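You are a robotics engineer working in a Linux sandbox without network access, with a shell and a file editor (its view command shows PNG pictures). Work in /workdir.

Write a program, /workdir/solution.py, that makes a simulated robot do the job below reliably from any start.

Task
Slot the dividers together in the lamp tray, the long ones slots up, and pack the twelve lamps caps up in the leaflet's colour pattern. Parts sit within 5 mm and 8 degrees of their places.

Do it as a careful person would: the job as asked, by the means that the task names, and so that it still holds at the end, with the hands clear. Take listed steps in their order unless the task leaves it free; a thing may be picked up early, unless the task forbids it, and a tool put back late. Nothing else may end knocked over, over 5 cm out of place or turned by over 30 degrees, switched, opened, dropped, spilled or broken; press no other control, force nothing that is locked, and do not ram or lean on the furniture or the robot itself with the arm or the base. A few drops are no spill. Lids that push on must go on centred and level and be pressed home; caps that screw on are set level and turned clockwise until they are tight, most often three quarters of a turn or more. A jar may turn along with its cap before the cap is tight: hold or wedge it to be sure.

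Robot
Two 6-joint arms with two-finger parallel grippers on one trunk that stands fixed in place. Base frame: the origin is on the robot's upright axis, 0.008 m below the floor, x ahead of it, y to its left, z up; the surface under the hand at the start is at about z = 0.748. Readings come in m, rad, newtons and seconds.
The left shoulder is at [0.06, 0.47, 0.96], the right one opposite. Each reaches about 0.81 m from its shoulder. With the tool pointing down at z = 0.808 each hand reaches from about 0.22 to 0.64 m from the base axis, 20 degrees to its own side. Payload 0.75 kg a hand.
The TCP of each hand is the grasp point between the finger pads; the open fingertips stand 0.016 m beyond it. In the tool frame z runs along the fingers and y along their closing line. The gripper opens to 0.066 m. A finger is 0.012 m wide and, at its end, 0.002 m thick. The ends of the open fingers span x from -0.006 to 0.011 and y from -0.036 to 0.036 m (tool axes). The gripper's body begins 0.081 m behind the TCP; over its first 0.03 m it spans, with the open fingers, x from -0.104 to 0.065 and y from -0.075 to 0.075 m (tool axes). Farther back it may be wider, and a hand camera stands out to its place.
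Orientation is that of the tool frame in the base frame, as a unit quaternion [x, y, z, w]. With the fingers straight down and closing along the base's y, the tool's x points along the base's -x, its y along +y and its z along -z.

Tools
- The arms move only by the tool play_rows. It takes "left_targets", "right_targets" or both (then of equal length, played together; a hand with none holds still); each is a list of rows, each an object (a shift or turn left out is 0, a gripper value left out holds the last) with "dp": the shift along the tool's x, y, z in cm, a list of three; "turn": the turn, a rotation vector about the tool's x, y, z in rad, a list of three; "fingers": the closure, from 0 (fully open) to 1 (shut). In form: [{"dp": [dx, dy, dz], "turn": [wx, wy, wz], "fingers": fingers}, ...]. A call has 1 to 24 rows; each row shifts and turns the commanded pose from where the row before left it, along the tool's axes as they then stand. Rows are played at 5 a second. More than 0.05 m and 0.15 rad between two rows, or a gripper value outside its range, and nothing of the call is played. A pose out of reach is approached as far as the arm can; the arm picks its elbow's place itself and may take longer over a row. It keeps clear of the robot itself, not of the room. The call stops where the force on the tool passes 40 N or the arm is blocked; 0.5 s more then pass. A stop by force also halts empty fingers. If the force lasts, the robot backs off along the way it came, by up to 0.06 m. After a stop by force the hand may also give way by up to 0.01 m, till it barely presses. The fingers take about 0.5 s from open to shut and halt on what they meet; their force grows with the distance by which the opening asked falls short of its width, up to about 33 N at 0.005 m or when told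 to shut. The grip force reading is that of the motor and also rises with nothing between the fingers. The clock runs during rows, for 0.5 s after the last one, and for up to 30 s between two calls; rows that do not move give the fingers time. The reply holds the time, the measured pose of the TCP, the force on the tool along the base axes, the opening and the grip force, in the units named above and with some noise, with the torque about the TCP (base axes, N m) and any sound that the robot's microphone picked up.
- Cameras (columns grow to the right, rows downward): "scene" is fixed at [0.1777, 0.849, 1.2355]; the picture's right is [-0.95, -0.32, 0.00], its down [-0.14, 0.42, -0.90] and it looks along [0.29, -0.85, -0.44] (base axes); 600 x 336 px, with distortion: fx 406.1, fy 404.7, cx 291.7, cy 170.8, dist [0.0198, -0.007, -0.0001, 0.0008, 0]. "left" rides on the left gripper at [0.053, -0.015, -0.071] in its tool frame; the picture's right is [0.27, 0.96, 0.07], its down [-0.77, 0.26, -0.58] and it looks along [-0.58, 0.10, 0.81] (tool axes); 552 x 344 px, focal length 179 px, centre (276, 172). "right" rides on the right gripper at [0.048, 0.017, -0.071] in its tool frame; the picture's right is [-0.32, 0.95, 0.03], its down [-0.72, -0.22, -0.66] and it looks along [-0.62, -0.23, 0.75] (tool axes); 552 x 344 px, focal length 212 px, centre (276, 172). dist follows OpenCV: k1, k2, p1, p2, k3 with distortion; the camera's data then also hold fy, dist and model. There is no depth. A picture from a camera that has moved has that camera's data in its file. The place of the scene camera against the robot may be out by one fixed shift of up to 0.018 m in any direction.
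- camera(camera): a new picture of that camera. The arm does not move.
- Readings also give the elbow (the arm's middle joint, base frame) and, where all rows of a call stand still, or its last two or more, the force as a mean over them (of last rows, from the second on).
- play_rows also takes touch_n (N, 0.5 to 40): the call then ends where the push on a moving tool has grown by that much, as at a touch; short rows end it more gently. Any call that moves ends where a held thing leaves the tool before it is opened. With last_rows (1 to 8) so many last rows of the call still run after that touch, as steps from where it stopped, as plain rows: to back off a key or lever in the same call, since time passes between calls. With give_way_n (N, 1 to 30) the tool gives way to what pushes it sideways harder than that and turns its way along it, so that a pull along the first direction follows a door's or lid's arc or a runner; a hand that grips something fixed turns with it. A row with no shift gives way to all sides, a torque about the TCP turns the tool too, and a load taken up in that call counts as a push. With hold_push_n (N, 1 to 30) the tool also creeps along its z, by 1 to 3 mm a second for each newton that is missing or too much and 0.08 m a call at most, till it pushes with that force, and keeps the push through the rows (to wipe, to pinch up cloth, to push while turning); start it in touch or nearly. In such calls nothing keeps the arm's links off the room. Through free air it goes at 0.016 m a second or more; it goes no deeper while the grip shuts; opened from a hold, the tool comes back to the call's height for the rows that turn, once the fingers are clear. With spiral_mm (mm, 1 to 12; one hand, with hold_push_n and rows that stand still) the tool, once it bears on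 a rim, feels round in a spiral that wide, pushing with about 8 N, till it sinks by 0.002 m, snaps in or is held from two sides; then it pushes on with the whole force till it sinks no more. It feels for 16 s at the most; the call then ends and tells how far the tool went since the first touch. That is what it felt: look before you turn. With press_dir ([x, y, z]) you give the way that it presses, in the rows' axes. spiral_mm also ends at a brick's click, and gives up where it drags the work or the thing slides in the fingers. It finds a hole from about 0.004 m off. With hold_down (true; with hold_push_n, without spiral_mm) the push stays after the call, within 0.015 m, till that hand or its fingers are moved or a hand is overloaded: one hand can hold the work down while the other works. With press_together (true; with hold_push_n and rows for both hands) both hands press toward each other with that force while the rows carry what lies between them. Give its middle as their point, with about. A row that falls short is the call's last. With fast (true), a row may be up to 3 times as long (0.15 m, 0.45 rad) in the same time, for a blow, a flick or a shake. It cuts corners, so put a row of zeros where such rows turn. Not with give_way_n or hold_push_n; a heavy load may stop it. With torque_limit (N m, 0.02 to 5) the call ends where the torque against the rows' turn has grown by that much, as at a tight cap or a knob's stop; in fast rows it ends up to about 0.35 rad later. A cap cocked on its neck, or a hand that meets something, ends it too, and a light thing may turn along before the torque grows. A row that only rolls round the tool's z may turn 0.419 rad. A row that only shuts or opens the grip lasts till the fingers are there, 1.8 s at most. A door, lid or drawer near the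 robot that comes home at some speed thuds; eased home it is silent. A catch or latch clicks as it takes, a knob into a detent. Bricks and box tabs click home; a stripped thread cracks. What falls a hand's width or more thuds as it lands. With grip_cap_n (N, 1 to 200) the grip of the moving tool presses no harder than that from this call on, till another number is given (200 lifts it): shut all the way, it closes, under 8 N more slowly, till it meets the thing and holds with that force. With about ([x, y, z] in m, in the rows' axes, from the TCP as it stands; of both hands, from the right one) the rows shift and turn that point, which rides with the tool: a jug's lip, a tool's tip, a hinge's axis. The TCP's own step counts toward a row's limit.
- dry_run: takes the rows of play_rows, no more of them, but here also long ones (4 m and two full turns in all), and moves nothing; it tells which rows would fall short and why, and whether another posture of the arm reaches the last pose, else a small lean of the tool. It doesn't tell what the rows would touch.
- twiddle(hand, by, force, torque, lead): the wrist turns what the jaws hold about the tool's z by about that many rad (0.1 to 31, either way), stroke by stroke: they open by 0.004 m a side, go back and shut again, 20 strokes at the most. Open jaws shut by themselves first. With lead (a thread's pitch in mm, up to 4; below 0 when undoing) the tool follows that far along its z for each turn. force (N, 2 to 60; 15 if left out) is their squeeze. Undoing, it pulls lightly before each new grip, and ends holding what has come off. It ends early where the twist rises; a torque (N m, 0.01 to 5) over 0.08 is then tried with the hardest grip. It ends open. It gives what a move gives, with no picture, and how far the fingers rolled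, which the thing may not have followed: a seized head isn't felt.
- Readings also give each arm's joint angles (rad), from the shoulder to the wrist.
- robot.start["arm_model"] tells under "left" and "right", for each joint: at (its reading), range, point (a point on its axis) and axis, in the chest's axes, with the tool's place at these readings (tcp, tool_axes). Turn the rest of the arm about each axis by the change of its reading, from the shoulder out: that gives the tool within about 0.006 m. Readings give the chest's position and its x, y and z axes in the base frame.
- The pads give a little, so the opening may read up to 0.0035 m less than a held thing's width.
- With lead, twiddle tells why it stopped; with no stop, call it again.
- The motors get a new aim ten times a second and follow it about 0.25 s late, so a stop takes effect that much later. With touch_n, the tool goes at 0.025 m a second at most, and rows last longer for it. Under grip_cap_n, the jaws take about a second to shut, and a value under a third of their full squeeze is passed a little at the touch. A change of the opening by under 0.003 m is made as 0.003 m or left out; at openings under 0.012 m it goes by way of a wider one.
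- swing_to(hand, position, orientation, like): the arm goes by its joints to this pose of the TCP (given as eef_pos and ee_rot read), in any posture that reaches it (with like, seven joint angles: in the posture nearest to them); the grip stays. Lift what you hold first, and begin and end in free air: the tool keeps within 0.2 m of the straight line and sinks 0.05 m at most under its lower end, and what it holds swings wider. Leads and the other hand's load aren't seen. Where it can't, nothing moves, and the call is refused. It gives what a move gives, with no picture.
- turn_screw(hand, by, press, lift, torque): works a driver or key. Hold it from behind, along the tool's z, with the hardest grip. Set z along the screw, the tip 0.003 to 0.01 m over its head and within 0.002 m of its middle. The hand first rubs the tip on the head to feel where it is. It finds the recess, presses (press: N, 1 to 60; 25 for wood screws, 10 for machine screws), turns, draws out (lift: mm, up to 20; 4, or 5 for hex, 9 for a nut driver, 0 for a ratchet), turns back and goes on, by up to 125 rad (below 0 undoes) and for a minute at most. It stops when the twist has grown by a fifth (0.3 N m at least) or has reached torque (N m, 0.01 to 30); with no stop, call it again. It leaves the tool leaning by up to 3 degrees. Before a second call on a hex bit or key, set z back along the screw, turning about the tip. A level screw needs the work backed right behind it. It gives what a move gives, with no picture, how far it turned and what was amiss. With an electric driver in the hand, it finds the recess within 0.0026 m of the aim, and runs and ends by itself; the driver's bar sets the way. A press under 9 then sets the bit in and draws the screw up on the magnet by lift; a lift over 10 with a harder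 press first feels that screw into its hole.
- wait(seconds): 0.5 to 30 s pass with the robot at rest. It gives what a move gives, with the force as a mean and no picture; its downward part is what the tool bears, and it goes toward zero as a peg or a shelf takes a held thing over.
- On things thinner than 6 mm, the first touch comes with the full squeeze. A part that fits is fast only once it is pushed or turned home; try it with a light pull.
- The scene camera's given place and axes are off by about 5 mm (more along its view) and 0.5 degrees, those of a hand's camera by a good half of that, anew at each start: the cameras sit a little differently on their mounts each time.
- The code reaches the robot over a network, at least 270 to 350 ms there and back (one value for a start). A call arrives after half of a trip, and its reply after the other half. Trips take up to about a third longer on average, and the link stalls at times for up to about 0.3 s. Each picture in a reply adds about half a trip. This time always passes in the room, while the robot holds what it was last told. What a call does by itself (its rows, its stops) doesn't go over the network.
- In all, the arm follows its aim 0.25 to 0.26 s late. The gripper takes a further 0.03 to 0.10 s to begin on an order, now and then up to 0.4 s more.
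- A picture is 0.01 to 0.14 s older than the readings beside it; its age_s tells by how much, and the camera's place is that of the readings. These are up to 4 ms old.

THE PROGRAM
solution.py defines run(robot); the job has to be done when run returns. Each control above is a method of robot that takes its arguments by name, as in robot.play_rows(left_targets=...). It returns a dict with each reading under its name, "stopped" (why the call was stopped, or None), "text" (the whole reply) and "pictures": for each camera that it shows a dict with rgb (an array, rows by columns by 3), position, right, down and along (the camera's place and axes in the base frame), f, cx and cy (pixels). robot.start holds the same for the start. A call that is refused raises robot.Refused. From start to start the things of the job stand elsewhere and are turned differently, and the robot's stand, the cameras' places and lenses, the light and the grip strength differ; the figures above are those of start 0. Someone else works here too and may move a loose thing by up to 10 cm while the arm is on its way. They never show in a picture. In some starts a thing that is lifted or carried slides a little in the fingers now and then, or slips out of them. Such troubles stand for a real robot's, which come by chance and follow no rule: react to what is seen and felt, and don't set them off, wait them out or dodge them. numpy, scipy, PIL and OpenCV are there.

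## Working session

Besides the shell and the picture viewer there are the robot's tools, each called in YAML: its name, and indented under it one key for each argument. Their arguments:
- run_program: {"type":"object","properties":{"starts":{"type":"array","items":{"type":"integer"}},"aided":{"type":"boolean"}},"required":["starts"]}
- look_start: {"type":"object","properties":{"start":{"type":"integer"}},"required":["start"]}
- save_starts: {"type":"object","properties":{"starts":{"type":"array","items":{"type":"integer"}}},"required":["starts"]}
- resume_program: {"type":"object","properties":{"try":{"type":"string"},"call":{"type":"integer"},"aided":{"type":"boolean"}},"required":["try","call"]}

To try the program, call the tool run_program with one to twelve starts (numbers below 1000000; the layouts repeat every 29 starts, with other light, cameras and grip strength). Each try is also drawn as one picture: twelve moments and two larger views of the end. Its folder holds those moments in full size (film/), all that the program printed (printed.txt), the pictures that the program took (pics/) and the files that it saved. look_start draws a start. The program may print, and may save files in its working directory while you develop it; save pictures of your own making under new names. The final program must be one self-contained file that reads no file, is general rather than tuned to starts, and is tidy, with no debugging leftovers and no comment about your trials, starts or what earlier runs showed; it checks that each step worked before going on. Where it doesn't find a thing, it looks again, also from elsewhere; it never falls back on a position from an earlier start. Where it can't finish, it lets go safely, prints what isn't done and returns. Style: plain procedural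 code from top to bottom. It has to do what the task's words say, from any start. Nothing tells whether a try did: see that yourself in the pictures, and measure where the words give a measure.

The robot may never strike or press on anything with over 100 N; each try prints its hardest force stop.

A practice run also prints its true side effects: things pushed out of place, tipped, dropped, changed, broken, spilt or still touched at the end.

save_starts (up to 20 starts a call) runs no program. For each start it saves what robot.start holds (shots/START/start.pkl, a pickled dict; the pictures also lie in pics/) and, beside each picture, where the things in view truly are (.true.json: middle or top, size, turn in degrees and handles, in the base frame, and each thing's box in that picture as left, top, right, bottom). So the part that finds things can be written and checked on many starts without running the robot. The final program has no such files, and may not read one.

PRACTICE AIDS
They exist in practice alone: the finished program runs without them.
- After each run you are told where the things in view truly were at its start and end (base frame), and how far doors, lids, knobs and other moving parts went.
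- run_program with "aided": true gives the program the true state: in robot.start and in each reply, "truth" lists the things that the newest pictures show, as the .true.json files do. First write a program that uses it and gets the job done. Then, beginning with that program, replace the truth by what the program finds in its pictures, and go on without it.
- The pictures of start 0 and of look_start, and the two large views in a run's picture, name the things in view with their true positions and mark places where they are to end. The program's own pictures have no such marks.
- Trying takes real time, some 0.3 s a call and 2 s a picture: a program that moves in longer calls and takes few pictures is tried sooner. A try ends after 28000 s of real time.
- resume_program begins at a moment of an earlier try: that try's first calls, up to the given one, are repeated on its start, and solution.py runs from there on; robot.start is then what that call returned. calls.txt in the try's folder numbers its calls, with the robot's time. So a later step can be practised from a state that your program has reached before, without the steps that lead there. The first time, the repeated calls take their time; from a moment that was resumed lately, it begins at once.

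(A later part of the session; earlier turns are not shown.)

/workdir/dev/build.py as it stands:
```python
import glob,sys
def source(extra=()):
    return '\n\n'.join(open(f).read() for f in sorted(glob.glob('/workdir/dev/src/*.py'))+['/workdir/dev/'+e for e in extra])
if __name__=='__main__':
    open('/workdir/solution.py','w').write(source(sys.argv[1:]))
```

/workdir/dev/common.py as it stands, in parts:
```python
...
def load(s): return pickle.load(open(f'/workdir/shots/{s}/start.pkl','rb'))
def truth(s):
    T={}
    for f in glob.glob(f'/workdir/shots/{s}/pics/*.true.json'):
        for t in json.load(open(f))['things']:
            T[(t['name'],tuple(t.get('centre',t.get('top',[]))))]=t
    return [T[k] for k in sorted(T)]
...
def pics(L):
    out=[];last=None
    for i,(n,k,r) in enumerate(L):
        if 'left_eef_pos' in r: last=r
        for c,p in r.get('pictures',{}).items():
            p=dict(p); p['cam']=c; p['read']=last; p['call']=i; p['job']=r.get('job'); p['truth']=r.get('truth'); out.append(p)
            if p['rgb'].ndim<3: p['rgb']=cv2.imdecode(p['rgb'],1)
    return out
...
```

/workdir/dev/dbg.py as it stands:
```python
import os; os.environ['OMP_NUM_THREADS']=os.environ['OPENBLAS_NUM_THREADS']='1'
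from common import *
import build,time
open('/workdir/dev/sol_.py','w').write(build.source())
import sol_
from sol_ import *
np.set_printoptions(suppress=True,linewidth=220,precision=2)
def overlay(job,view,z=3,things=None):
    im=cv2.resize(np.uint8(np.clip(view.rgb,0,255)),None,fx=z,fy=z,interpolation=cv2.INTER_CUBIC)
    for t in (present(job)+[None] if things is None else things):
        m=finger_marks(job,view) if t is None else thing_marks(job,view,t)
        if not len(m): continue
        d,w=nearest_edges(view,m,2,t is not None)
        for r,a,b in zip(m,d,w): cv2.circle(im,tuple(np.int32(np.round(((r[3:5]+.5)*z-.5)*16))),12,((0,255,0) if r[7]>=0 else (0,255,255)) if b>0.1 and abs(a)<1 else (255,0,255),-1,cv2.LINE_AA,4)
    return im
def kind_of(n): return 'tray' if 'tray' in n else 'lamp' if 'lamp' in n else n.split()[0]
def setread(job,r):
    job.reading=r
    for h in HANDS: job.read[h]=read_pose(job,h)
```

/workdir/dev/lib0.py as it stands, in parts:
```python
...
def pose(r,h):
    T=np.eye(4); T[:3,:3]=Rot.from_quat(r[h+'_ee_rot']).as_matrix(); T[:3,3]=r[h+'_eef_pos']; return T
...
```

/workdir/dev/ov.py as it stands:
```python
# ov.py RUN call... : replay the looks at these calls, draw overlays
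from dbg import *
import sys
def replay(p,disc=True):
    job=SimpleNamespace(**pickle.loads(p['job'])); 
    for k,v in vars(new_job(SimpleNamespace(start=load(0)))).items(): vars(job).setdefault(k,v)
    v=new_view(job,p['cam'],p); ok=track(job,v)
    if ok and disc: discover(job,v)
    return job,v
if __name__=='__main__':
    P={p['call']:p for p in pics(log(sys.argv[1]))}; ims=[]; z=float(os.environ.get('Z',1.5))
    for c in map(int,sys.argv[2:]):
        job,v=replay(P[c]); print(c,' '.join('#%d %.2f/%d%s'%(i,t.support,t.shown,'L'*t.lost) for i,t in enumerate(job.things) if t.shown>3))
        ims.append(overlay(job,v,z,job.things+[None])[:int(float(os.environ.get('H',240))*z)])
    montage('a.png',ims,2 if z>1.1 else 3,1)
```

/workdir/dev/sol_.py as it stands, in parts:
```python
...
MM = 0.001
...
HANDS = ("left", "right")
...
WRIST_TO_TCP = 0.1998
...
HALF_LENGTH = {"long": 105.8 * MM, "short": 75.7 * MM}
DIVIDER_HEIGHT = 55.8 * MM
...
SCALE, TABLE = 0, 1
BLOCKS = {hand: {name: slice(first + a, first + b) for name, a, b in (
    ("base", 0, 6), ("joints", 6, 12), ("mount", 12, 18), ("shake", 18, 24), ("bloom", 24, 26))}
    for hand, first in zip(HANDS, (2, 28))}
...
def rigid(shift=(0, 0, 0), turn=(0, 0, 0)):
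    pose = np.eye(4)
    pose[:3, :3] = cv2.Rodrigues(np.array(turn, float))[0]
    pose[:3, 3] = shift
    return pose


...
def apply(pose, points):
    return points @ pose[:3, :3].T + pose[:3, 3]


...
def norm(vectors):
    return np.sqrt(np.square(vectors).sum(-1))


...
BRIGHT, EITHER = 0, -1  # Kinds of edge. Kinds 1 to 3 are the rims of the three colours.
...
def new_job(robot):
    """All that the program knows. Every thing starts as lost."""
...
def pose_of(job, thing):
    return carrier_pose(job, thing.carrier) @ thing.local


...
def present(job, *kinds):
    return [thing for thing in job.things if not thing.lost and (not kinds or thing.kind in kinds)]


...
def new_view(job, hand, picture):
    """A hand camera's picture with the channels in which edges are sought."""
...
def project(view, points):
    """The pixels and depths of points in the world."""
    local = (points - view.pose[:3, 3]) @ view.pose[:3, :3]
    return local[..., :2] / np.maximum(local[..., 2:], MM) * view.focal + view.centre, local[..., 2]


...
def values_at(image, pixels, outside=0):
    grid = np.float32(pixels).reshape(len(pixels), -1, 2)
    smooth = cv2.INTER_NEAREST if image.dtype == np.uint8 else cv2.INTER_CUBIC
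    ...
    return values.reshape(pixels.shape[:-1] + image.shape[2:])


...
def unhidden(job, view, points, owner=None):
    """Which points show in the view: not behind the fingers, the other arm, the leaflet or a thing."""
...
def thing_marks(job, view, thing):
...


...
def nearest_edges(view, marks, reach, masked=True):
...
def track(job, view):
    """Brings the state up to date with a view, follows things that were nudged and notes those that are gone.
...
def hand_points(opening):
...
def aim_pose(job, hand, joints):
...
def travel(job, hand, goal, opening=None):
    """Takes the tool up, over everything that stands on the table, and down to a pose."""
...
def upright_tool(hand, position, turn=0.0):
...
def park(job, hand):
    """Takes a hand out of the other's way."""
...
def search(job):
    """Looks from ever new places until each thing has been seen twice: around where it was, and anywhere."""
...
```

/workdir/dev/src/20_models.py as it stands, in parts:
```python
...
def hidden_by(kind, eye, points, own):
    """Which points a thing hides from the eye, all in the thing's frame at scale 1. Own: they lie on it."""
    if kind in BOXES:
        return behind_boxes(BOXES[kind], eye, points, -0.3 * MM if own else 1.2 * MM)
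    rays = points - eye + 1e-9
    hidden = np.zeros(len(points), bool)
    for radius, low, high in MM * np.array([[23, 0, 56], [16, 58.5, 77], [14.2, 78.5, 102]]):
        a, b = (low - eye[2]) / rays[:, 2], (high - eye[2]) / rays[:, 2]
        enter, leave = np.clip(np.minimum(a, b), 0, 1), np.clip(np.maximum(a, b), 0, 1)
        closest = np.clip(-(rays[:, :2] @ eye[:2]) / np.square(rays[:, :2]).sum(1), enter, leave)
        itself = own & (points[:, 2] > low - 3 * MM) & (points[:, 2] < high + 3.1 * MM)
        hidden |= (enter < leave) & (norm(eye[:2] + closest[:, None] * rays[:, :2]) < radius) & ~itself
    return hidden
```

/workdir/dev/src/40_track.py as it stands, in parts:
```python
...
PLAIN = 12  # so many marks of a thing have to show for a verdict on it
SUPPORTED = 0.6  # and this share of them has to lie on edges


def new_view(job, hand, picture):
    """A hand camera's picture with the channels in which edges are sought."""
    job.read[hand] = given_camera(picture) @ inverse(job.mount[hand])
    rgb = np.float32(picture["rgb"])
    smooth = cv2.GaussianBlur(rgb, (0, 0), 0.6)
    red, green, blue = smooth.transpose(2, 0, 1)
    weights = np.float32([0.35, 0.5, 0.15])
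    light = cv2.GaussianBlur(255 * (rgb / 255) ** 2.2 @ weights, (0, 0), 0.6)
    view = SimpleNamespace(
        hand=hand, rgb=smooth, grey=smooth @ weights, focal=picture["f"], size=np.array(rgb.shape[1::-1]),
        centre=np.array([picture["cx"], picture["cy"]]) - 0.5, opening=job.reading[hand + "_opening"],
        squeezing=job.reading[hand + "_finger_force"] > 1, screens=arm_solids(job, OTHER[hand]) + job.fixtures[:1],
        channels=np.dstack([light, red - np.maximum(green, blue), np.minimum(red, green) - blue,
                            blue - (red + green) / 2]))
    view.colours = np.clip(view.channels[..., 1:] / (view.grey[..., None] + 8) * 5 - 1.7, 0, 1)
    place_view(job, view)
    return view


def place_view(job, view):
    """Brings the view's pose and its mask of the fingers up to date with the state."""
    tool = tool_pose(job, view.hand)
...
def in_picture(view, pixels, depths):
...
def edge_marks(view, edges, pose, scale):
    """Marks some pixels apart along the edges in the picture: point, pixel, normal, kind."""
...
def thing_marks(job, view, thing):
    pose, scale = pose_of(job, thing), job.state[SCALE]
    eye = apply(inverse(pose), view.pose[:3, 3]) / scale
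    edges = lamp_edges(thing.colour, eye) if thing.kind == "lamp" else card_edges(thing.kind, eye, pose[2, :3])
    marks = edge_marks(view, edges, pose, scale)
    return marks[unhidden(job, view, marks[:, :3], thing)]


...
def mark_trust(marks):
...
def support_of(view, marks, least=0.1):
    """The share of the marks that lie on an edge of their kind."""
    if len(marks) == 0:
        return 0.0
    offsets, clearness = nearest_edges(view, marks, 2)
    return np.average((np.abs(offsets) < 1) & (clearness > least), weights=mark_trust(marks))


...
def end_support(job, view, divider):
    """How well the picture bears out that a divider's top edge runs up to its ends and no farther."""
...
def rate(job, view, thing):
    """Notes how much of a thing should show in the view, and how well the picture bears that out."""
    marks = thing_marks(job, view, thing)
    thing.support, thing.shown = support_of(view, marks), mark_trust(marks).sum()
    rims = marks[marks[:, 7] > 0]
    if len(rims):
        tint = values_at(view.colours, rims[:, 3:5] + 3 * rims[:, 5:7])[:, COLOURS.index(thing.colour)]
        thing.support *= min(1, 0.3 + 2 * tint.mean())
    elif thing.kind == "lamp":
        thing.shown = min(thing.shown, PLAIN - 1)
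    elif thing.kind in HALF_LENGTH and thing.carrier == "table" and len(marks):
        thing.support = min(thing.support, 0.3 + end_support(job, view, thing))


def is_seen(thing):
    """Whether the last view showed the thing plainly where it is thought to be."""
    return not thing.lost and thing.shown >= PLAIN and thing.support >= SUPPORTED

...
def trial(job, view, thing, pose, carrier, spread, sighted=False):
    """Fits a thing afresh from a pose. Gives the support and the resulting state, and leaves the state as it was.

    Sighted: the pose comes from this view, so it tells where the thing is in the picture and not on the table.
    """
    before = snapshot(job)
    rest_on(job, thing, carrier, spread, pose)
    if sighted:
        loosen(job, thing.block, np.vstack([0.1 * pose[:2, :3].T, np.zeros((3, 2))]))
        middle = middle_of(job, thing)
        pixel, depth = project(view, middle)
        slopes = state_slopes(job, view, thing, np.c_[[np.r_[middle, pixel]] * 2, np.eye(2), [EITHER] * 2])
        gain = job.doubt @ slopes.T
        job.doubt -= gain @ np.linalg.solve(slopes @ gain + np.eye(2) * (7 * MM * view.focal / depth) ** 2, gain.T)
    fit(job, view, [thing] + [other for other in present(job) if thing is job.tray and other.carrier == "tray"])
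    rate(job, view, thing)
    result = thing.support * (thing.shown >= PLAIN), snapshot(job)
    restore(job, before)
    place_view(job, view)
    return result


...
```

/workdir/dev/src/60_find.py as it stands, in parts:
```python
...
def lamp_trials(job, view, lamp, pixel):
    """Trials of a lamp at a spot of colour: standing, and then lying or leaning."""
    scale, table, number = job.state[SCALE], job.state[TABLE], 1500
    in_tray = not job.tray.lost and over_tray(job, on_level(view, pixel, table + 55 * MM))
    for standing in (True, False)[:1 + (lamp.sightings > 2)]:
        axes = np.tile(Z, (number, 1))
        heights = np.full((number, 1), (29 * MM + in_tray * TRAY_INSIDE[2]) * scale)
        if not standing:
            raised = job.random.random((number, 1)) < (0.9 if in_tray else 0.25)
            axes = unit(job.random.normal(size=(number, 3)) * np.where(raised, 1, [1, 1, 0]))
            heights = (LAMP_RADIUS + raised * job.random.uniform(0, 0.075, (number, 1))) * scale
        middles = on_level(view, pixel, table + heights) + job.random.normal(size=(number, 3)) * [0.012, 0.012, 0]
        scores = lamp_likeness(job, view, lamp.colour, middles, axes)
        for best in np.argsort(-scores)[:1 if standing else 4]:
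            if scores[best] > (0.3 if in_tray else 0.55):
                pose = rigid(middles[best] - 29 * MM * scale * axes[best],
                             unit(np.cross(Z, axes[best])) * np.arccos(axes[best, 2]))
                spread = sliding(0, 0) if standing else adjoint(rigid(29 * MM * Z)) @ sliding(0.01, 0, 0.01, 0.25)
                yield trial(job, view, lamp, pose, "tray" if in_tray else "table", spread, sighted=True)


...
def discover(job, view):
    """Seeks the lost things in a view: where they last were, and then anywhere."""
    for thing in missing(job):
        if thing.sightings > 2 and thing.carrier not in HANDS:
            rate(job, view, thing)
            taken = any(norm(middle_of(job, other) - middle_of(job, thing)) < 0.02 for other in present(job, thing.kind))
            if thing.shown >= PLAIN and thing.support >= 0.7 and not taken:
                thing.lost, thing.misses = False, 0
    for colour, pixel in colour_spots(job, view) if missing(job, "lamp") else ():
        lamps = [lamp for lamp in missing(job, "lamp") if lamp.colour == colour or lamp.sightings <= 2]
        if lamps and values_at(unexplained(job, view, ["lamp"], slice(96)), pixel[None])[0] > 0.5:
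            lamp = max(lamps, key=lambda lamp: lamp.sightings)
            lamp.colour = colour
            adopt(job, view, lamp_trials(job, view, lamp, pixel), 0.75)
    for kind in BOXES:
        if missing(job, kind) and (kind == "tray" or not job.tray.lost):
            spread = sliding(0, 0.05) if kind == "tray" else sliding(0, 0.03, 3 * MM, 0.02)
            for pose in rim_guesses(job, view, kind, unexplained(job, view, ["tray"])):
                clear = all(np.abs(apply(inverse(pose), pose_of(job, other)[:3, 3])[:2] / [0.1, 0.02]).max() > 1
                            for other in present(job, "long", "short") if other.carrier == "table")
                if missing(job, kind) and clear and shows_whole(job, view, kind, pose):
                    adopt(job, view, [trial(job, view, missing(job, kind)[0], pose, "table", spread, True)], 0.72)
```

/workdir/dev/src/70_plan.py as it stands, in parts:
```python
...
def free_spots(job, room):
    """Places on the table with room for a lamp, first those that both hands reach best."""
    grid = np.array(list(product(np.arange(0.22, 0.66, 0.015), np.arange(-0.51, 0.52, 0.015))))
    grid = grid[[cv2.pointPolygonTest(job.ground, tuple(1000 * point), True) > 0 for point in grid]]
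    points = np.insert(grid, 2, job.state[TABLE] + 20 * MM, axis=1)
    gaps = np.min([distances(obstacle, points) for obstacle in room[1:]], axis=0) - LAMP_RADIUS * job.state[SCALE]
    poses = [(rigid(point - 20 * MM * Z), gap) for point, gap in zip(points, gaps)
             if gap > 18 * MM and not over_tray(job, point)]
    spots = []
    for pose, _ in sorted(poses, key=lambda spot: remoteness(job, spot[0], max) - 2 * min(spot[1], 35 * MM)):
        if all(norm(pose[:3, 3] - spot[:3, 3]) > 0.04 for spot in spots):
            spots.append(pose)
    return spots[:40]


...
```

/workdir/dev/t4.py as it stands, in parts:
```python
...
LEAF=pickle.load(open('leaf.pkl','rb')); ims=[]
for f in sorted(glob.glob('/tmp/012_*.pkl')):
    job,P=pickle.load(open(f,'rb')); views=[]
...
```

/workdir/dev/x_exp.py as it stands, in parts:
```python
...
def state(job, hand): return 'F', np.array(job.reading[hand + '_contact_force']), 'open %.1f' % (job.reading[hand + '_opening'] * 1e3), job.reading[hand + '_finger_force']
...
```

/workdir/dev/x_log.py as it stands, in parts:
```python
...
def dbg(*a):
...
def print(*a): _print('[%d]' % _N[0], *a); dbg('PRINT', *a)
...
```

View /workdir/view/a.png

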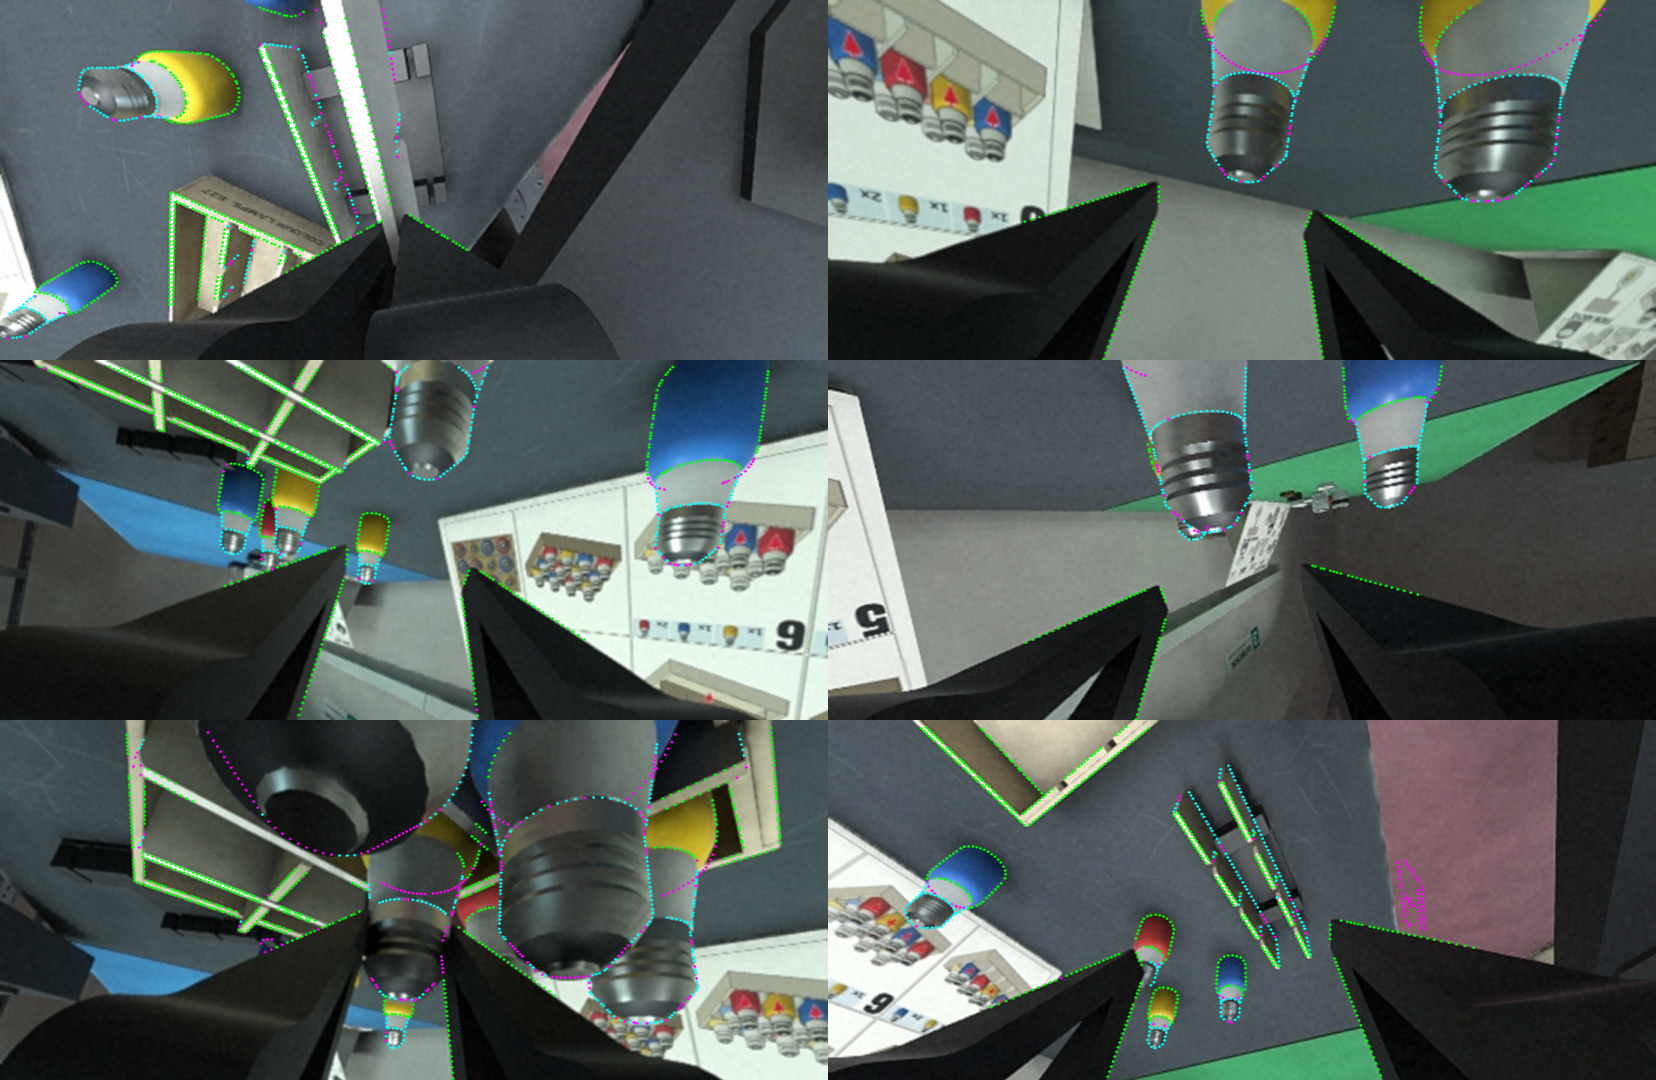

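```bash
cd /workdir/dev; head -3 ../runs/014_start31/out.txt; python3 - <<'E'
import re
from dbg import *
job=new_job(SimpleNamespace(start=load(2)))
for l in open('../runs/014_start31/out.txt'):
    w=l.split()
    if 'wall' in l: continue
    tilt,yaw,z,y=map(float,w[2:6]); m=re.search(r'rows? (\d+)',l); why=re.search(r'row \d+: ([^;]*)',l)
    if not m: print(w[2:6],'none'); continue
    x=.36-.015*(int(m.group(1))-1); T=rigid([x,y,z],yaw*Z)@rigid(turn=(np.pi-tilt)*Y); p=apply(T,hand_points(.066))
    print(w[2:6],'x %.3f'%x,'minx',p[p[:,0].argmin()]*1e3,'minr %.0f'%(1e3*norm(p[:,:2]).min()),'wrist',apply(T,-WRIST_TO_TCP*Z)*1e3,why and why.group(1)[-22:])
E
sed -i 's/(points\[:, 2\] > low - 3 \* MM)/(points[:, 2] > low - 0.6 * MM)/' src/20_models.py; Z=1 H=344 python3 ov.py 013_start38 26 28 31 34 36 39
```

```text
[5 8] 0 0 0.8 -0.06 'left hand would fall short: row 1, 13, 14, 15, 16, 17, 18, 19, 20, 21, 22, 23, 24 (row 1: joint 2 at its end (1 is at the shoulder); short by 0.017 m and 0.0 rad; no clear posture reaches the last pos'
[6 8] 0 0 0.8 0 "left hand would fall short: row 13, 14, 15, 16, 17, 18, 19, 20, 21, 22, 23, 24 (row 13: the arm would meet the robot's body; short by 0.018 m and 0.0 rad; no clear posture reaches the last pose from h"
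[7 8] 0 0 0.8 0.1 "left hand would fall short: row 13, 14, 15, 16, 17, 18, 19, 20, 21, 22, 23, 24 (row 13: the arm would meet the robot's body; short by 0.018 m and 0.0 rad; no clear posture reaches the last pose from h"
['0', '0', '0.8', '-0.06'] x 0.360 minx [292. -90. 911.] minr 294 wrist [360.  -60.  999.8] (1 is at the shoulder)
['0', '0', '0.8', '0'] x 0.180 minx [112. -30. 911.] minr 112 wrist [180.    0.  999.8]  meet the robot's body
['0', '0', '0.8', '0.1'] x 0.180 minx [112.  70. 911.] minr 132 wrist [180.  100.  999.8]  meet the robot's body
['0', '0', '0.8', '0.2'] x 0.180 minx [112. 170. 911.] minr 202 wrist [180.  200.  999.8]  meet the robot's body
['0', '0', '0.8', '0.3'] x 0.180 minx [112. 270. 911.] minr 274 wrist [180.  300.  999.8]  meet the robot's body
['0', '0', '1.0', '-0.06'] x 0.360 minx [ 292.  -90. 1111.] minr 294 wrist [ 360.   -60.  1199.8] the arm is stretched
['0', '0', '1.0', '0'] x 0.360 minx [ 292.  -30. 1111.] minr 292 wrist [ 360.     0.  1199.8] the arm is stretched
['0', '0', '1.0', '0.1'] none
['0', '0', '1.0', '0.2'] none
['0', '0', '1.0', '0.3'] none
['0', '-1.57', '0.8', '-0.06'] x 0.360 minx [282.98 -40.06 905.  ] minr 286 wrist [360.  -60.  999.8] (1 is at the shoulder)
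['0', '-1.57', '0.8', '0'] x 0.225 minx [147.98  19.94 905.  ] minr 148 wrist [225.    0.  999.8]  meet the robot's body
['0', '-1.57', '0.8', '0.1'] x 0.225 minx [147.98 119.94 905.  ] minr 160 wrist [225.  100.  999.8]  meet the robot's body
['0', '-1.57', '0.8', '0.2'] x 0.225 minx [147.98 219.94 905.  ] minr 215 wrist [225.  200.  999.8]  meet the robot's body
['0', '-1.57', '0.8', '0.3'] x 0.225 minx [147.98 319.94 905.  ] minr 271 wrist [225.  300.  999.8]  meet the robot's body
['0', '-1.57', '1.0', '-0.06'] x 0.360 minx [ 282.98  -40.06 1105.  ] minr 286 wrist [ 360.   -60.  1199.8] the arm is stretched
['0', '-1.57', '1.0', '0'] none
['0', '-1.57', '1.0', '0.1'] none
['0', '-1.57', '1.0', '0.2'] none
['0', '-1.57', '1.0', '0.3'] none
['0.9', '0', '0.8', '-0.06'] x 0.270 minx [ 75.1  -98.   916.36] minr 78 wrist [113.49 -60.   924.2 ]  meet the robot's body
['0.9', '0', '0.8', '0'] x 0.270 minx [ 75.1  -38.   916.36] minr 75 wrist [113.49   0.   924.2 ]  meet the robot's body
['0.9', '0', '0.8', '0.1'] x 0.270 minx [ 75.1   62.   916.36] minr 97 wrist [113.49 100.   924.2 ]  meet the robot's body
['0.9', '0', '0.8', '0.2'] x 0.270 minx [ 75.1  162.   916.36] minr 179 wrist [113.49 200.   924.2 ]  meet the robot's body
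['0.9', '0', '0.8', '0.3'] x 0.270 minx [ 75.1  262.   916.36] minr 273 wrist [113.49 300.   924.2 ]  meet the robot's body
['0.9', '0', '1.0', '-0.06'] none
['0.9', '0', '1.0', '0'] none
['0.9', '0', '1.0', '0.1'] none
['0.9', '0', '1.0', '0.2'] none
['0.9', '0', '1.0', '0.3'] none
['0.9', '-1.2', '0.8', '-0.06'] x 0.360 minx [253.92   0.35 849.6 ] minr 254 wrist [303.29  85.87 924.2 ] pose from this posture
['0.9', '-1.2', '0.8', '0'] x 0.360 minx [253.92  60.35 849.6 ] minr 261 wrist [303.29 145.87 924.2 ] pose from this posture
['0.9', '-1.2', '0.8', '0.1'] x 0.255 minx [148.92 160.35 849.6 ] minr 201 wrist [198.29 245.87 924.2 ]  meet the robot's body
['0.9', '-1.2', '0.8', '0.2'] x 0.255 minx [148.92 260.35 849.6 ] minr 269 wrist [198.29 345.87 924.2 ]  meet the robot's body
['0.9', '-1.2', '0.8', '0.3'] x 0.270 minx [163.92 360.35 849.6 ] minr 360 wrist [213.29 445.87 924.2 ] (1 is at the shoulder)
['0.9', '-1.2', '1.0', '-0.06'] none
['0.9', '-1.2', '1.0', '0'] none
['0.9', '-1.2', '1.0', '0.1'] none
['0.9', '-1.2', '1.0', '0.2'] none
['0.9', '-1.2', '1.0', '0.3'] none
26 #0 0.98/300 #6 0.94/31 #7 0.87/21 #8 0.95/24 #9 0.98/27 #10 0.99/56 #11 1.00/10 #12 0.96/23 #14 0.95/19
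28 #0 0.86/139 #1 0.86/30 #2 0.91/12 #3 0.90/52 #4 0.96/61 #5 0.15/22L #6 1.00/14 #10 1.00/32 #11 0.95/30 #13 0.98/28 #14 0.98/45 #15 0.89/9 #16 0.97/46
31 #0 0.89/145 #1 0.93/103 #2 0.91/70 #5 0.73/85 #7 0.95/31 #8 0.95/35 #11 1.00/33 #12 1.00/4
34 #0 0.83/108 #3 0.94/21 #14 0.99/51 #15 0.90/39 #16 0.99/51 #17 0.95/36
36 #0 1.00/131 #6 0.97/38 #7 0.98/37 #8 0.97/58 #9 1.00/51 #12 0.97/35 #13 0.98/50 #14 0.76/4
39 #6 0.96/48 #7 0.98/40 #8 0.99/23 #9 0.93/40 #12 0.98/39
```

View /workdir/view/a.png

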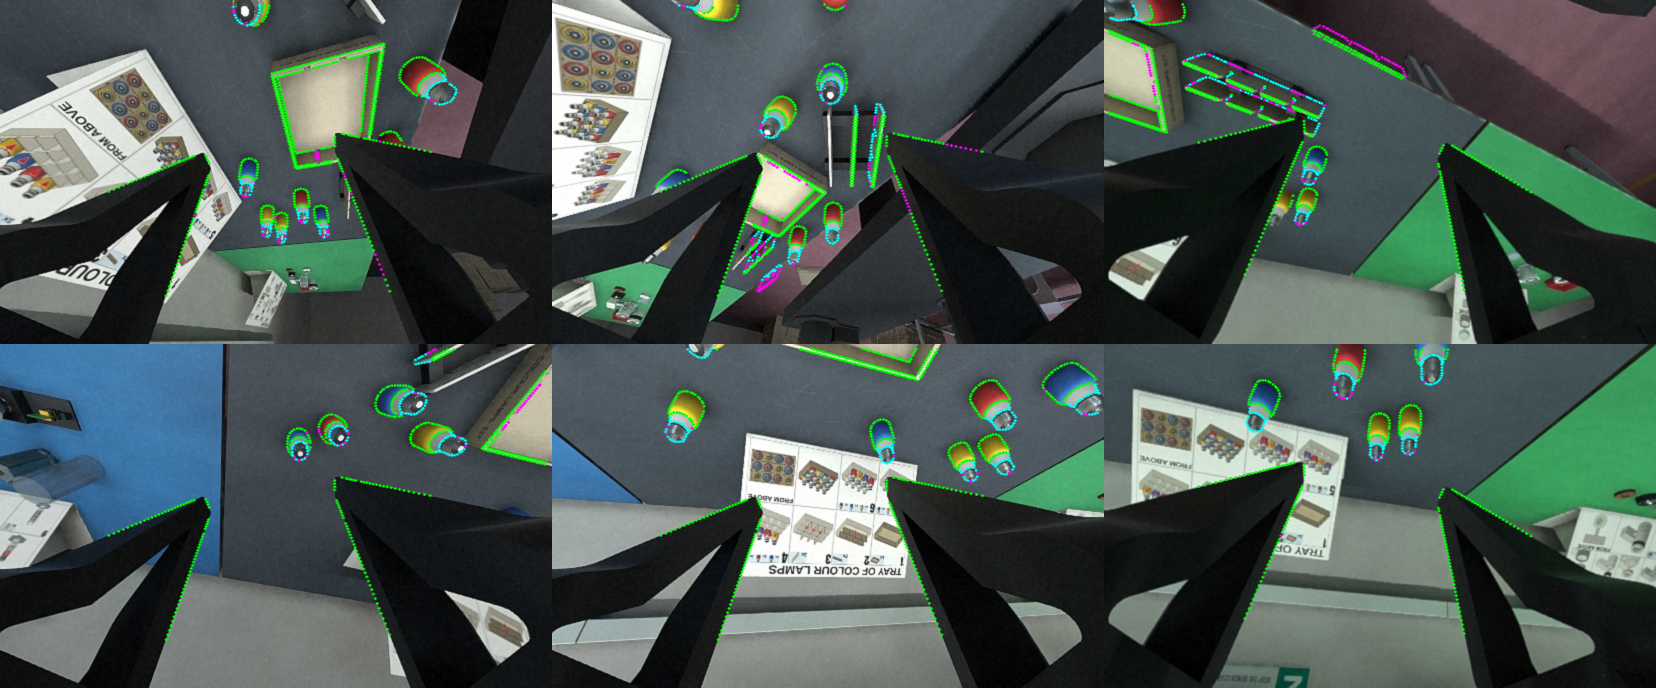

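```bash
cd /workdir/dev; cat > t5.py <<'E'
from ov import *
def ratio(job,v,t):
    top=apply(pose_of(job,t),job.state[0]*np.linspace([-HALF_LENGTH[t.kind],0,DIVIDER_HEIGHT],[HALF_LENGTH[t.kind],0,DIVIDER_HEIGHT],40)); top=top[unhidden(job,v,top,t)]
    g=np.array([[x,y,job.state[TABLE]] for x in np.arange(.28,.66,.02) for y in np.arange(-.44,.45,.02)]); g=g[unhidden(job,v,g)]
    if len(top)<10 or len(g)<10: return None
    return np.median(values_at(v.grey,project(v,top)[0])),np.percentile(values_at(v.grey,project(v,g)[0]),50)
for n in ('013_start38','013_start31'):
    for p in pics(log(n))[3:20]:
        job,v=replay(p); print(p['call'],['%d/%d'%r for t in present(job,'long','short') if (r:=ratio(job,v,t))],end='; ')
    print()
for f in sorted(glob.glob('/tmp/012_*.pkl')):
    job,P=pickle.load(open(f,'rb')); R=[]
    for p in P[3:17]:
        setread(job,p['read']); v=new_view(job,p['cam'],p); track(job,v); R+=[r for t in present(job,'long','short') if (r:=ratio(job,v,t))]
    R=np.array(R); print(f,np.percentile(R[:,0],[0,10,50]),np.percentile(R[:,0]/R[:,1],[0,10,50]))
p={p['call']:p for p in pics(log('013_start38'))}[127]
sol_.follow_up=lambda job,v,t: print('follow',t.kind,t.support)
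job,v=replay(p); t=job.things[4]; m=thing_marks(job,v,t); print(t.support,np.degrees(np.arccos(pose_of(job,t)[2,2])),nearest_edges(v,m,4)[0],job.state[BLOCKS['right']['bloom']])
print([t for t in truth(13) if 'short' in t['name']])
E
python3 t5.py
```

```text
5 ['210/82', '226/82', '233/82', '239/82']; 7 ['209/81', '207/81', '108/81']; 9 []; 11 []; 13 ['171/70', '189/70']; 15 ['191/88', '169/88', '123/88']; 18 ['222/81', '226/81', '92/81']; 20 ['241/84', '239/84', '248/84', '248/84']; 22 []; 24 ['215/79']; 26 []; 28 ['199/84', '203/84', '245/84', '247/84']; 31 ['206/77', '202/77', '112/77']; 34 []; 36 []; 39 []; 42 []; 
5 ['248/73']; 7 ['233/86', '229/86']; 9 []; 11 []; 13 ['218/73']; 15 ['208/84', '229/84', '177/84']; 18 ['233/73', '224/73']; 20 ['248/81', '248/81', '248/81']; 22 []; 24 []; 26 ['255/82', '256/82']; 28 ['155/78', '167/78', '239/78', '235/78', '231/78']; 30 []; 33 []; 36 []; 38 []; 41 ['210/75', '229/75', '171/75', '188/75', '189/75']; 
/tmp/012_start31.pkl [201.51 205.15 225.18] [2.58 2.66 2.96]
/tmp/012_start35.pkl [179.64 183.59 241.54] [2.41 2.65 3.15]
/tmp/012_start38.pkl [194.66 201.63 227.52] [2.35 2.56 2.66]
/tmp/012_start42.pkl [178.2  191.91 211.67] [2.24 2.25 2.44]
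/tmp/012_start44.pkl [200.78 204.97 225.79] [2.29 2.43 2.64]
/tmp/012_start49.pkl [184.65 216.64 232.7 ] [2.7  2.71 3.07]
/tmp/012_start51.pkl [202.98 220.43 244.2 ] [2.92 2.97 3.28]
/tmp/012_start55.pkl [198.23 205.62 254.1 ] [2.34 2.38 2.55]
follow short 0.5947075208913648
0.5947075208913648 0.4054930904235112 [-2.48 -2.54 -2.57 -2.66 -2.71 -2.75 -2.78 -2.83 -2.84 -2.92 -2.96 -3.08 -3.12 -3.19 -3.16 -3.46 -3.39 -3.42 -3.59 -3.5  -3.62 -3.59 -3.76 -3.83 -3.98 -4.04 -4.01 -3.16 -0.12 -0.1   0.11  0.17  0.12  0.03 -0.06 -4.25
 -0.93  0.25  0.12  0.08  0.1   0.27  0.06  0.07  0.14  0.06  0.08 -0.05  0.12  0.1   0.19  0.03  0.13  0.05  0.16 -0.09 -0.05 -0.03  0.06  0.14  0.08  0.05 -0.12 -0.11 -0.03  0.09  0.04  0.01  0.04 -0.02 -0.08 -0.13
 -0.04  0.   -0.08 -0.11  0.03 -0.14  0.03 -0.11  0.02 -0.14  0.34  0.38  0.24  0.36  0.32  0.17  0.01  0.3  -0.05 -3.75  0.35 -3.94 -3.75 -4.25  0.01  0.03  0.11  0.22  0.11  0.26  0.04  0.28] [-0.    0.02]
[{'name': 'short divider', 'centre': [0.205, -0.4, 0.772], 'size': [0.16, 0.004, 0.059], 'yaw': 73.0, 'tilt': 0, 'foot_top_z': [0.742, 0.801]}, {'name': 'short divider', 'centre': [0.265, -0.422, 0.777], 'size': [0.16, 0.004, 0.059], 'yaw': 74.0, 'tilt': 0, 'foot_top_z': [0.747, 0.806]}, {'name': 'short divider', 'centre': [0.307, -0.434, 0.777], 'size': [0.16, 0.004, 0.059], 'yaw': 74.0, 'tilt': 0, 'foot_top_z': [0.747, 0.806]}]
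```

```bash
cd /workdir/dev; python3 - <<'E'
s=open('src/40_track.py').read()
s=s.replace('''    place_view(job, view)
    return view
''','''    place_view(job, view)
    pixels, depths = project(view, np.insert(TABLE_GRID, 2, job.state[TABLE], axis=1))
    greys = values_at(view.grey, pixels)[in_picture(view, pixels, depths) & (values_at(view.fingers, pixels) == 0)]
    view.card = 1.75 * np.percentile(np.r_[greys, [80] * 10], 40)  # Cardboard that faces up is brighter than this.
    return view
''',1)
s=s.replace('''SUPPORTED = 0.6  # and this share of them has to lie on edges
''','''SUPPORTED = 0.6  # and this share of them has to lie on edges
TABLE_GRID = np.array(list(product(np.arange(0.24, 0.66, 0.015), np.arange(-0.51, 0.52, 0.015))))
''')
s=s.replace('''    marks = edge_marks(view, edges, pose, scale)
    return marks[unhidden(job, view, marks[:, :3], thing)]
''','''    marks = edge_marks(view, edges[norm(edges[:, :3] - eye) > 0.05], pose, scale)
    if len(marks) and thing.carrier in HANDS:  # A bright edge doesn't show against other cardboard.
        inside, outside = (values_at(view.grey, marks[:, 3:5] + side * marks[:, 5:7]) for side in (1.5, -1.5))
        marks = marks[(marks[:, 7] != BRIGHT) | (outside < np.maximum(0.93 * inside, view.card))]
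    return marks[unhidden(job, view, marks[:, :3], thing)]
''')
s=s.replace('''    return np.average((np.abs(offsets) < 1) & (clearness > least), weights=mark_trust(marks))''','''    tolerance = np.maximum(0.6 * MM * view.focal / norm(marks[:, :3] - view.pose[:3, 3]), 1)
    return np.average((np.abs(offsets) < tolerance) & (clearness > least), weights=mark_trust(marks))''')
s=s.replace('''        thing.support = min(thing.support, 0.3 + end_support(job, view, thing))
''','''        thing.support = min(thing.support, 0.3 + end_support(job, view, thing))
    bright = marks[marks[:, 7] == BRIGHT]
    if len(bright) and thing.carrier == "table":
        lit = values_at(view.grey, bright[:, 3:5] + bright[:, 5:7]) > view.card
        thing.support *= min(1, 0.45 + 1.5 * lit.mean())
''')
open('src/40_track.py','w').write(s)

s=open('src/60_find.py').read()
s=s.replace("(True, False)[:1 + (lamp.sightings > 2)]","(True, False) if job.pattern else (True,)")
s=s.replace("if thing.sightings > 2 and thing.carrier not in HANDS:","if thing.sightings > 2:")
s=s.replace("if lamp.colour == colour or lamp.sightings <= 2]","if lamp.colour == colour or not job.pattern]")
s=s.replace("lamp = max(lamps, key=lambda lamp: lamp.sightings)","lamp = max(lamps, key=lambda lamp: (lamp.colour == colour, -lamp.sightings))")
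open('src/60_find.py','w').write(s)
s=open('src/40_track.py').read()
s=s.replace('''    if sighted:
        loosen''','''    if sighted:
        thing.sightings = 0
        loosen''')
open('src/40_track.py','w').write(s)
s=open('src/70_plan.py').read()
s=s.replace('''    grid = np.array(list(product(np.arange(0.22, 0.66, 0.015), np.arange(-0.51, 0.52, 0.015))))
    grid = grid[[cv2.pointPolygonTest(job.ground, tuple(1000 * point), True) > 0 for point in grid]]
''','''    grid = TABLE_GRID[[cv2.pointPolygonTest(job.ground, tuple(point / MM), True) > 0 for point in TABLE_GRID]]
''')
open('src/70_plan.py','w').write(s)
E
cat > x_probe.py <<'E'
import re
def run(robot):
    job = new_job(robot); park(job, 'right'); hand = 'left'
    travel(job, hand, upright_tool(hand, [.36, .1, 1.0]), 0.028)
    A = aim_pose(job, hand, job.aim[hand])
    for tilt, yaw in ((0, 0), (0, -1.57), (0.6, 0), (1.2, 0)):
      for y in (.05, .3, .45):
        out = []
        for z in (.76, .78, .8, .82, .84, .87, .9):
            xs = np.arange(.26, 0.1, -.007) + tilt * .06
            poses = [A] + [rigid([x, y, z], yaw * Z) @ rigid(turn=(np.pi - tilt) * Y) for x in xs]
            rows = [dict(dp=(100 * s[:3]).tolist(), turn=s[3:].tolist()) for s in map(step_between, poses, poses[1:])]
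            t = robot.dry_run(left_targets=rows)['text']; m = re.search(r'\(row (\d+): ([^;]*)', t)
            out.append('%.0f%s' % (1e3 * xs[int(m.group(1)) - 1], '' if 'body' in m.group(2) else m.group(2)[:7]) if m else '-')
        dbg(tilt, yaw, y, out)
E
python3 build.py x_probe.py x_log.py; python3 ov.py 013_start38 31 68 70 127 158 210 218 230 265 271 289 352 354 356 411
```

```text
31 #0 0.89/145 #1 0.93/103 #2 0.91/70 #5 0.15/22L #7 0.95/31 #8 0.95/35 #11 1.00/33 #12 1.00/4
68 #0 1.00/336 #1 0.83/26 #5 0.00/28L #6 1.00/10 #11 0.92/65
70 #0 0.98/298 #1 0.78/39 #5 0.00/28L #6 1.00/4 #11 0.85/34
127 #0 1.00/134 #1 0.97/35 #2 1.00/5 #4 0.95/43 #5 0.93/113 #6 0.99/57 #14 0.97/88 #16 0.92/13
158 #0 1.00/126 #1 0.99/29 #3 0.98/45 #6 0.97/60 #14 0.98/84
210 #7 0.73/64 #12 0.85/64
218 #0 1.00/43 #5 0.91/3 #6 0.27/15 #12 0.90/95 #13 0.90/6 #14 0.95/47 #15 0.92/28 #16 0.99/50 #17 0.90/12
230 #0 0.99/141 #1 0.98/44 #2 1.00/23 #3 1.00/69 #5 1.00/103 #6 0.85/101 #12 0.89/11 #13 0.98/35 #14 0.93/36 #15 0.90/16 #16 0.96/47
265 #8 0.90/66 #9 0.78/38
271 #7 0.80/10 #8 0.90/62 #9 0.89/11
289 #0 1.00/28 #4 0.99/24 #7 0.96/69 #8 1.00/47 #9 0.91/79 #10 0.91/9 #11 0.97/46 #12 0.23/12
352 #0 1.00/161 #1 0.97/38 #2 0.98/36 #3 0.82/24 #4 0.88/8 #5 0.99/76 #6 0.81/52 #7 0.76/29 #9 1.00/8 #12 0.74/47 #13 0.93/22 #16 0.00/4
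354 #0 1.00/153 #1 0.92/39 #2 0.98/26 #3 0.81/12 #4 1.00/7 #5 0.98/67 #6 0.85/47 #7 0.80/38 #9 0.86/7 #12 0.72/41 #13 0.97/18 #14 0.84/11
356 #0 1.00/172 #1 1.00/41 #2 0.99/51 #3 1.00/38 #4 1.00/14 #5 0.99/125 #6 0.87/9 #7 0.87/48 #9 0.94/55 #12 0.59/30 #13 0.96/34 #14 0.99/20 #16 0.80/15
411 #0 1.00/204 #1 0.97/20 #2 0.93/44 #3 0.97/22 #4 0.94/55 #5 1.00/6 #6 0.88/43 #7 0.83/6 #8 0.87/78 #9 0.58/7 #10 0.90/71 #11 0.80/79 #12 0.74/15 #13 0.99/35 #14 0.97/34 #15 1.00/12 #17 0.63/4
```

run_program:
  starts: [13]
  aided: true

```text
start 13: the program ran to its end; ended at 35 s after 88 calls; force stops 0; side effects: none; picture: runs/015_start13/film.png
truly, at the start (base frame, m): lamp tray middle [0.458, -0.106, 0.768], turned -89.0 degrees; long divider middle [0.326, 0.225, 0.777], turned -105.0 degrees; long divider middle [0.368, 0.214, 0.777], turned -105.0 degrees; short divider middle [0.205, -0.4, 0.772], turned 73.0 degrees; short divider middle [0.265, -0.422, 0.777], turned 74.0 degrees; short divider middle [0.307, -0.434, 0.777], turned 74.0 degrees; blue lamp middle [0.422, -0.407, 0.797], turned 135.0 degrees; yellow lamp middle [0.679, 0.246, 0.797], turned 167.0 degrees; red lamp middle [0.53, 0.295, 0.797], turned -117.0 degrees; blue lamp middle [0.284, -0.167, 0.797], turned 53.0 degrees; yellow lamp middle [0.642, -0.365, 0.797], turned -118.0 degrees; red lamp middle [0.331, 0.025, 0.797], turned -148.0 degrees; blue lamp middle [0.353, -0.275, 0.797], turned 140.0 degrees; yellow lamp middle [0.508, -0.323, 0.797], turned 77.0 degrees; red lamp middle [0.39, -0.469, 0.797], turned -5.0 degrees; blue lamp middle [0.434, 0.211, 0.797], turned -163.0 degrees
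truly, at the end (base frame, m): lamp tray middle [0.458, -0.106, 0.768], turned -89.0 degrees; long divider middle [0.326, 0.225, 0.777], turned -105.0 degrees; long divider middle [0.368, 0.214, 0.777], turned -105.0 degrees; short divider middle [0.205, -0.4, 0.772], turned 73.0 degrees; short divider middle [0.265, -0.422, 0.777], turned 74.0 degrees; short divider middle [0.307, -0.434, 0.777], turned 74.0 degrees; blue lamp middle [0.422, -0.407, 0.797], turned 135.0 degrees; yellow lamp middle [0.679, 0.246, 0.797], turned 167.0 degrees; red lamp middle [0.53, 0.295, 0.797], turned -117.0 degrees; blue lamp middle [0.284, -0.167, 0.797], turned 53.0 degrees; yellow lamp middle [0.642, -0.365, 0.797], turned -118.0 degrees; red lamp middle [0.331, 0.025, 0.797], turned -148.0 degrees; blue lamp middle [0.353, -0.275, 0.797], turned 140.0 degrees; yellow lamp middle [0.508, -0.323, 0.797], turned 77.0 degrees; red lamp middle [0.39, -0.469, 0.797], turned -5.0 degrees; blue lamp middle [0.434, 0.211, 0.797], turned -163.0 degrees
```

```bash
cat /workdir/runs/015_start13/out.txt
```

```text
[11 6] 0 0 0.05 ['232', '197', '190', '183', '183', '-', '-']
[18 6] 0 0 0.3 ['232', '197', '190', '183', '183', '-', '-']
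[25 6] 0 0 0.45 ['232', '225', '225', '211', '197', '176', '169']
[32 6] 0 -1.57 0.05 ['246', '211', '211', '204', '190', '-', '-']
[39 6] 0 -1.57 0.3 ['246', '211', '211', '204', '190', '-', '-']
[46 6] 0 -1.57 0.45 ['246', '239', '239', '225', '211', '183', '176']
[53 6] 0.6 0 0.05 ['275', '275', '275', '205', '184', '-', '-']
[60 6] 0.6 0 0.3 ['275', '275', '275', '205', '184', '-', '-']
[67 6] 0.6 0 0.45 ['296joint 6', '296joint 6', '275', '261', '296the arm', '247', '212']
[74 6] 1.2 0 0.05 ['332', '332', '332', '325', '276', '-', '-']
[81 6] 1.2 0 0.3 ['332joint 6', '332joint 6', '332joint 6', '332joint 6', '325joint 6', '-', '-']
[88 6] 1.2 0 0.45 ['332joint 6', '332joint 6', '332joint 6', '332joint 6', '332joint 6', '332joint 6', '311']
[88 6] wall 25, in calls 25
```

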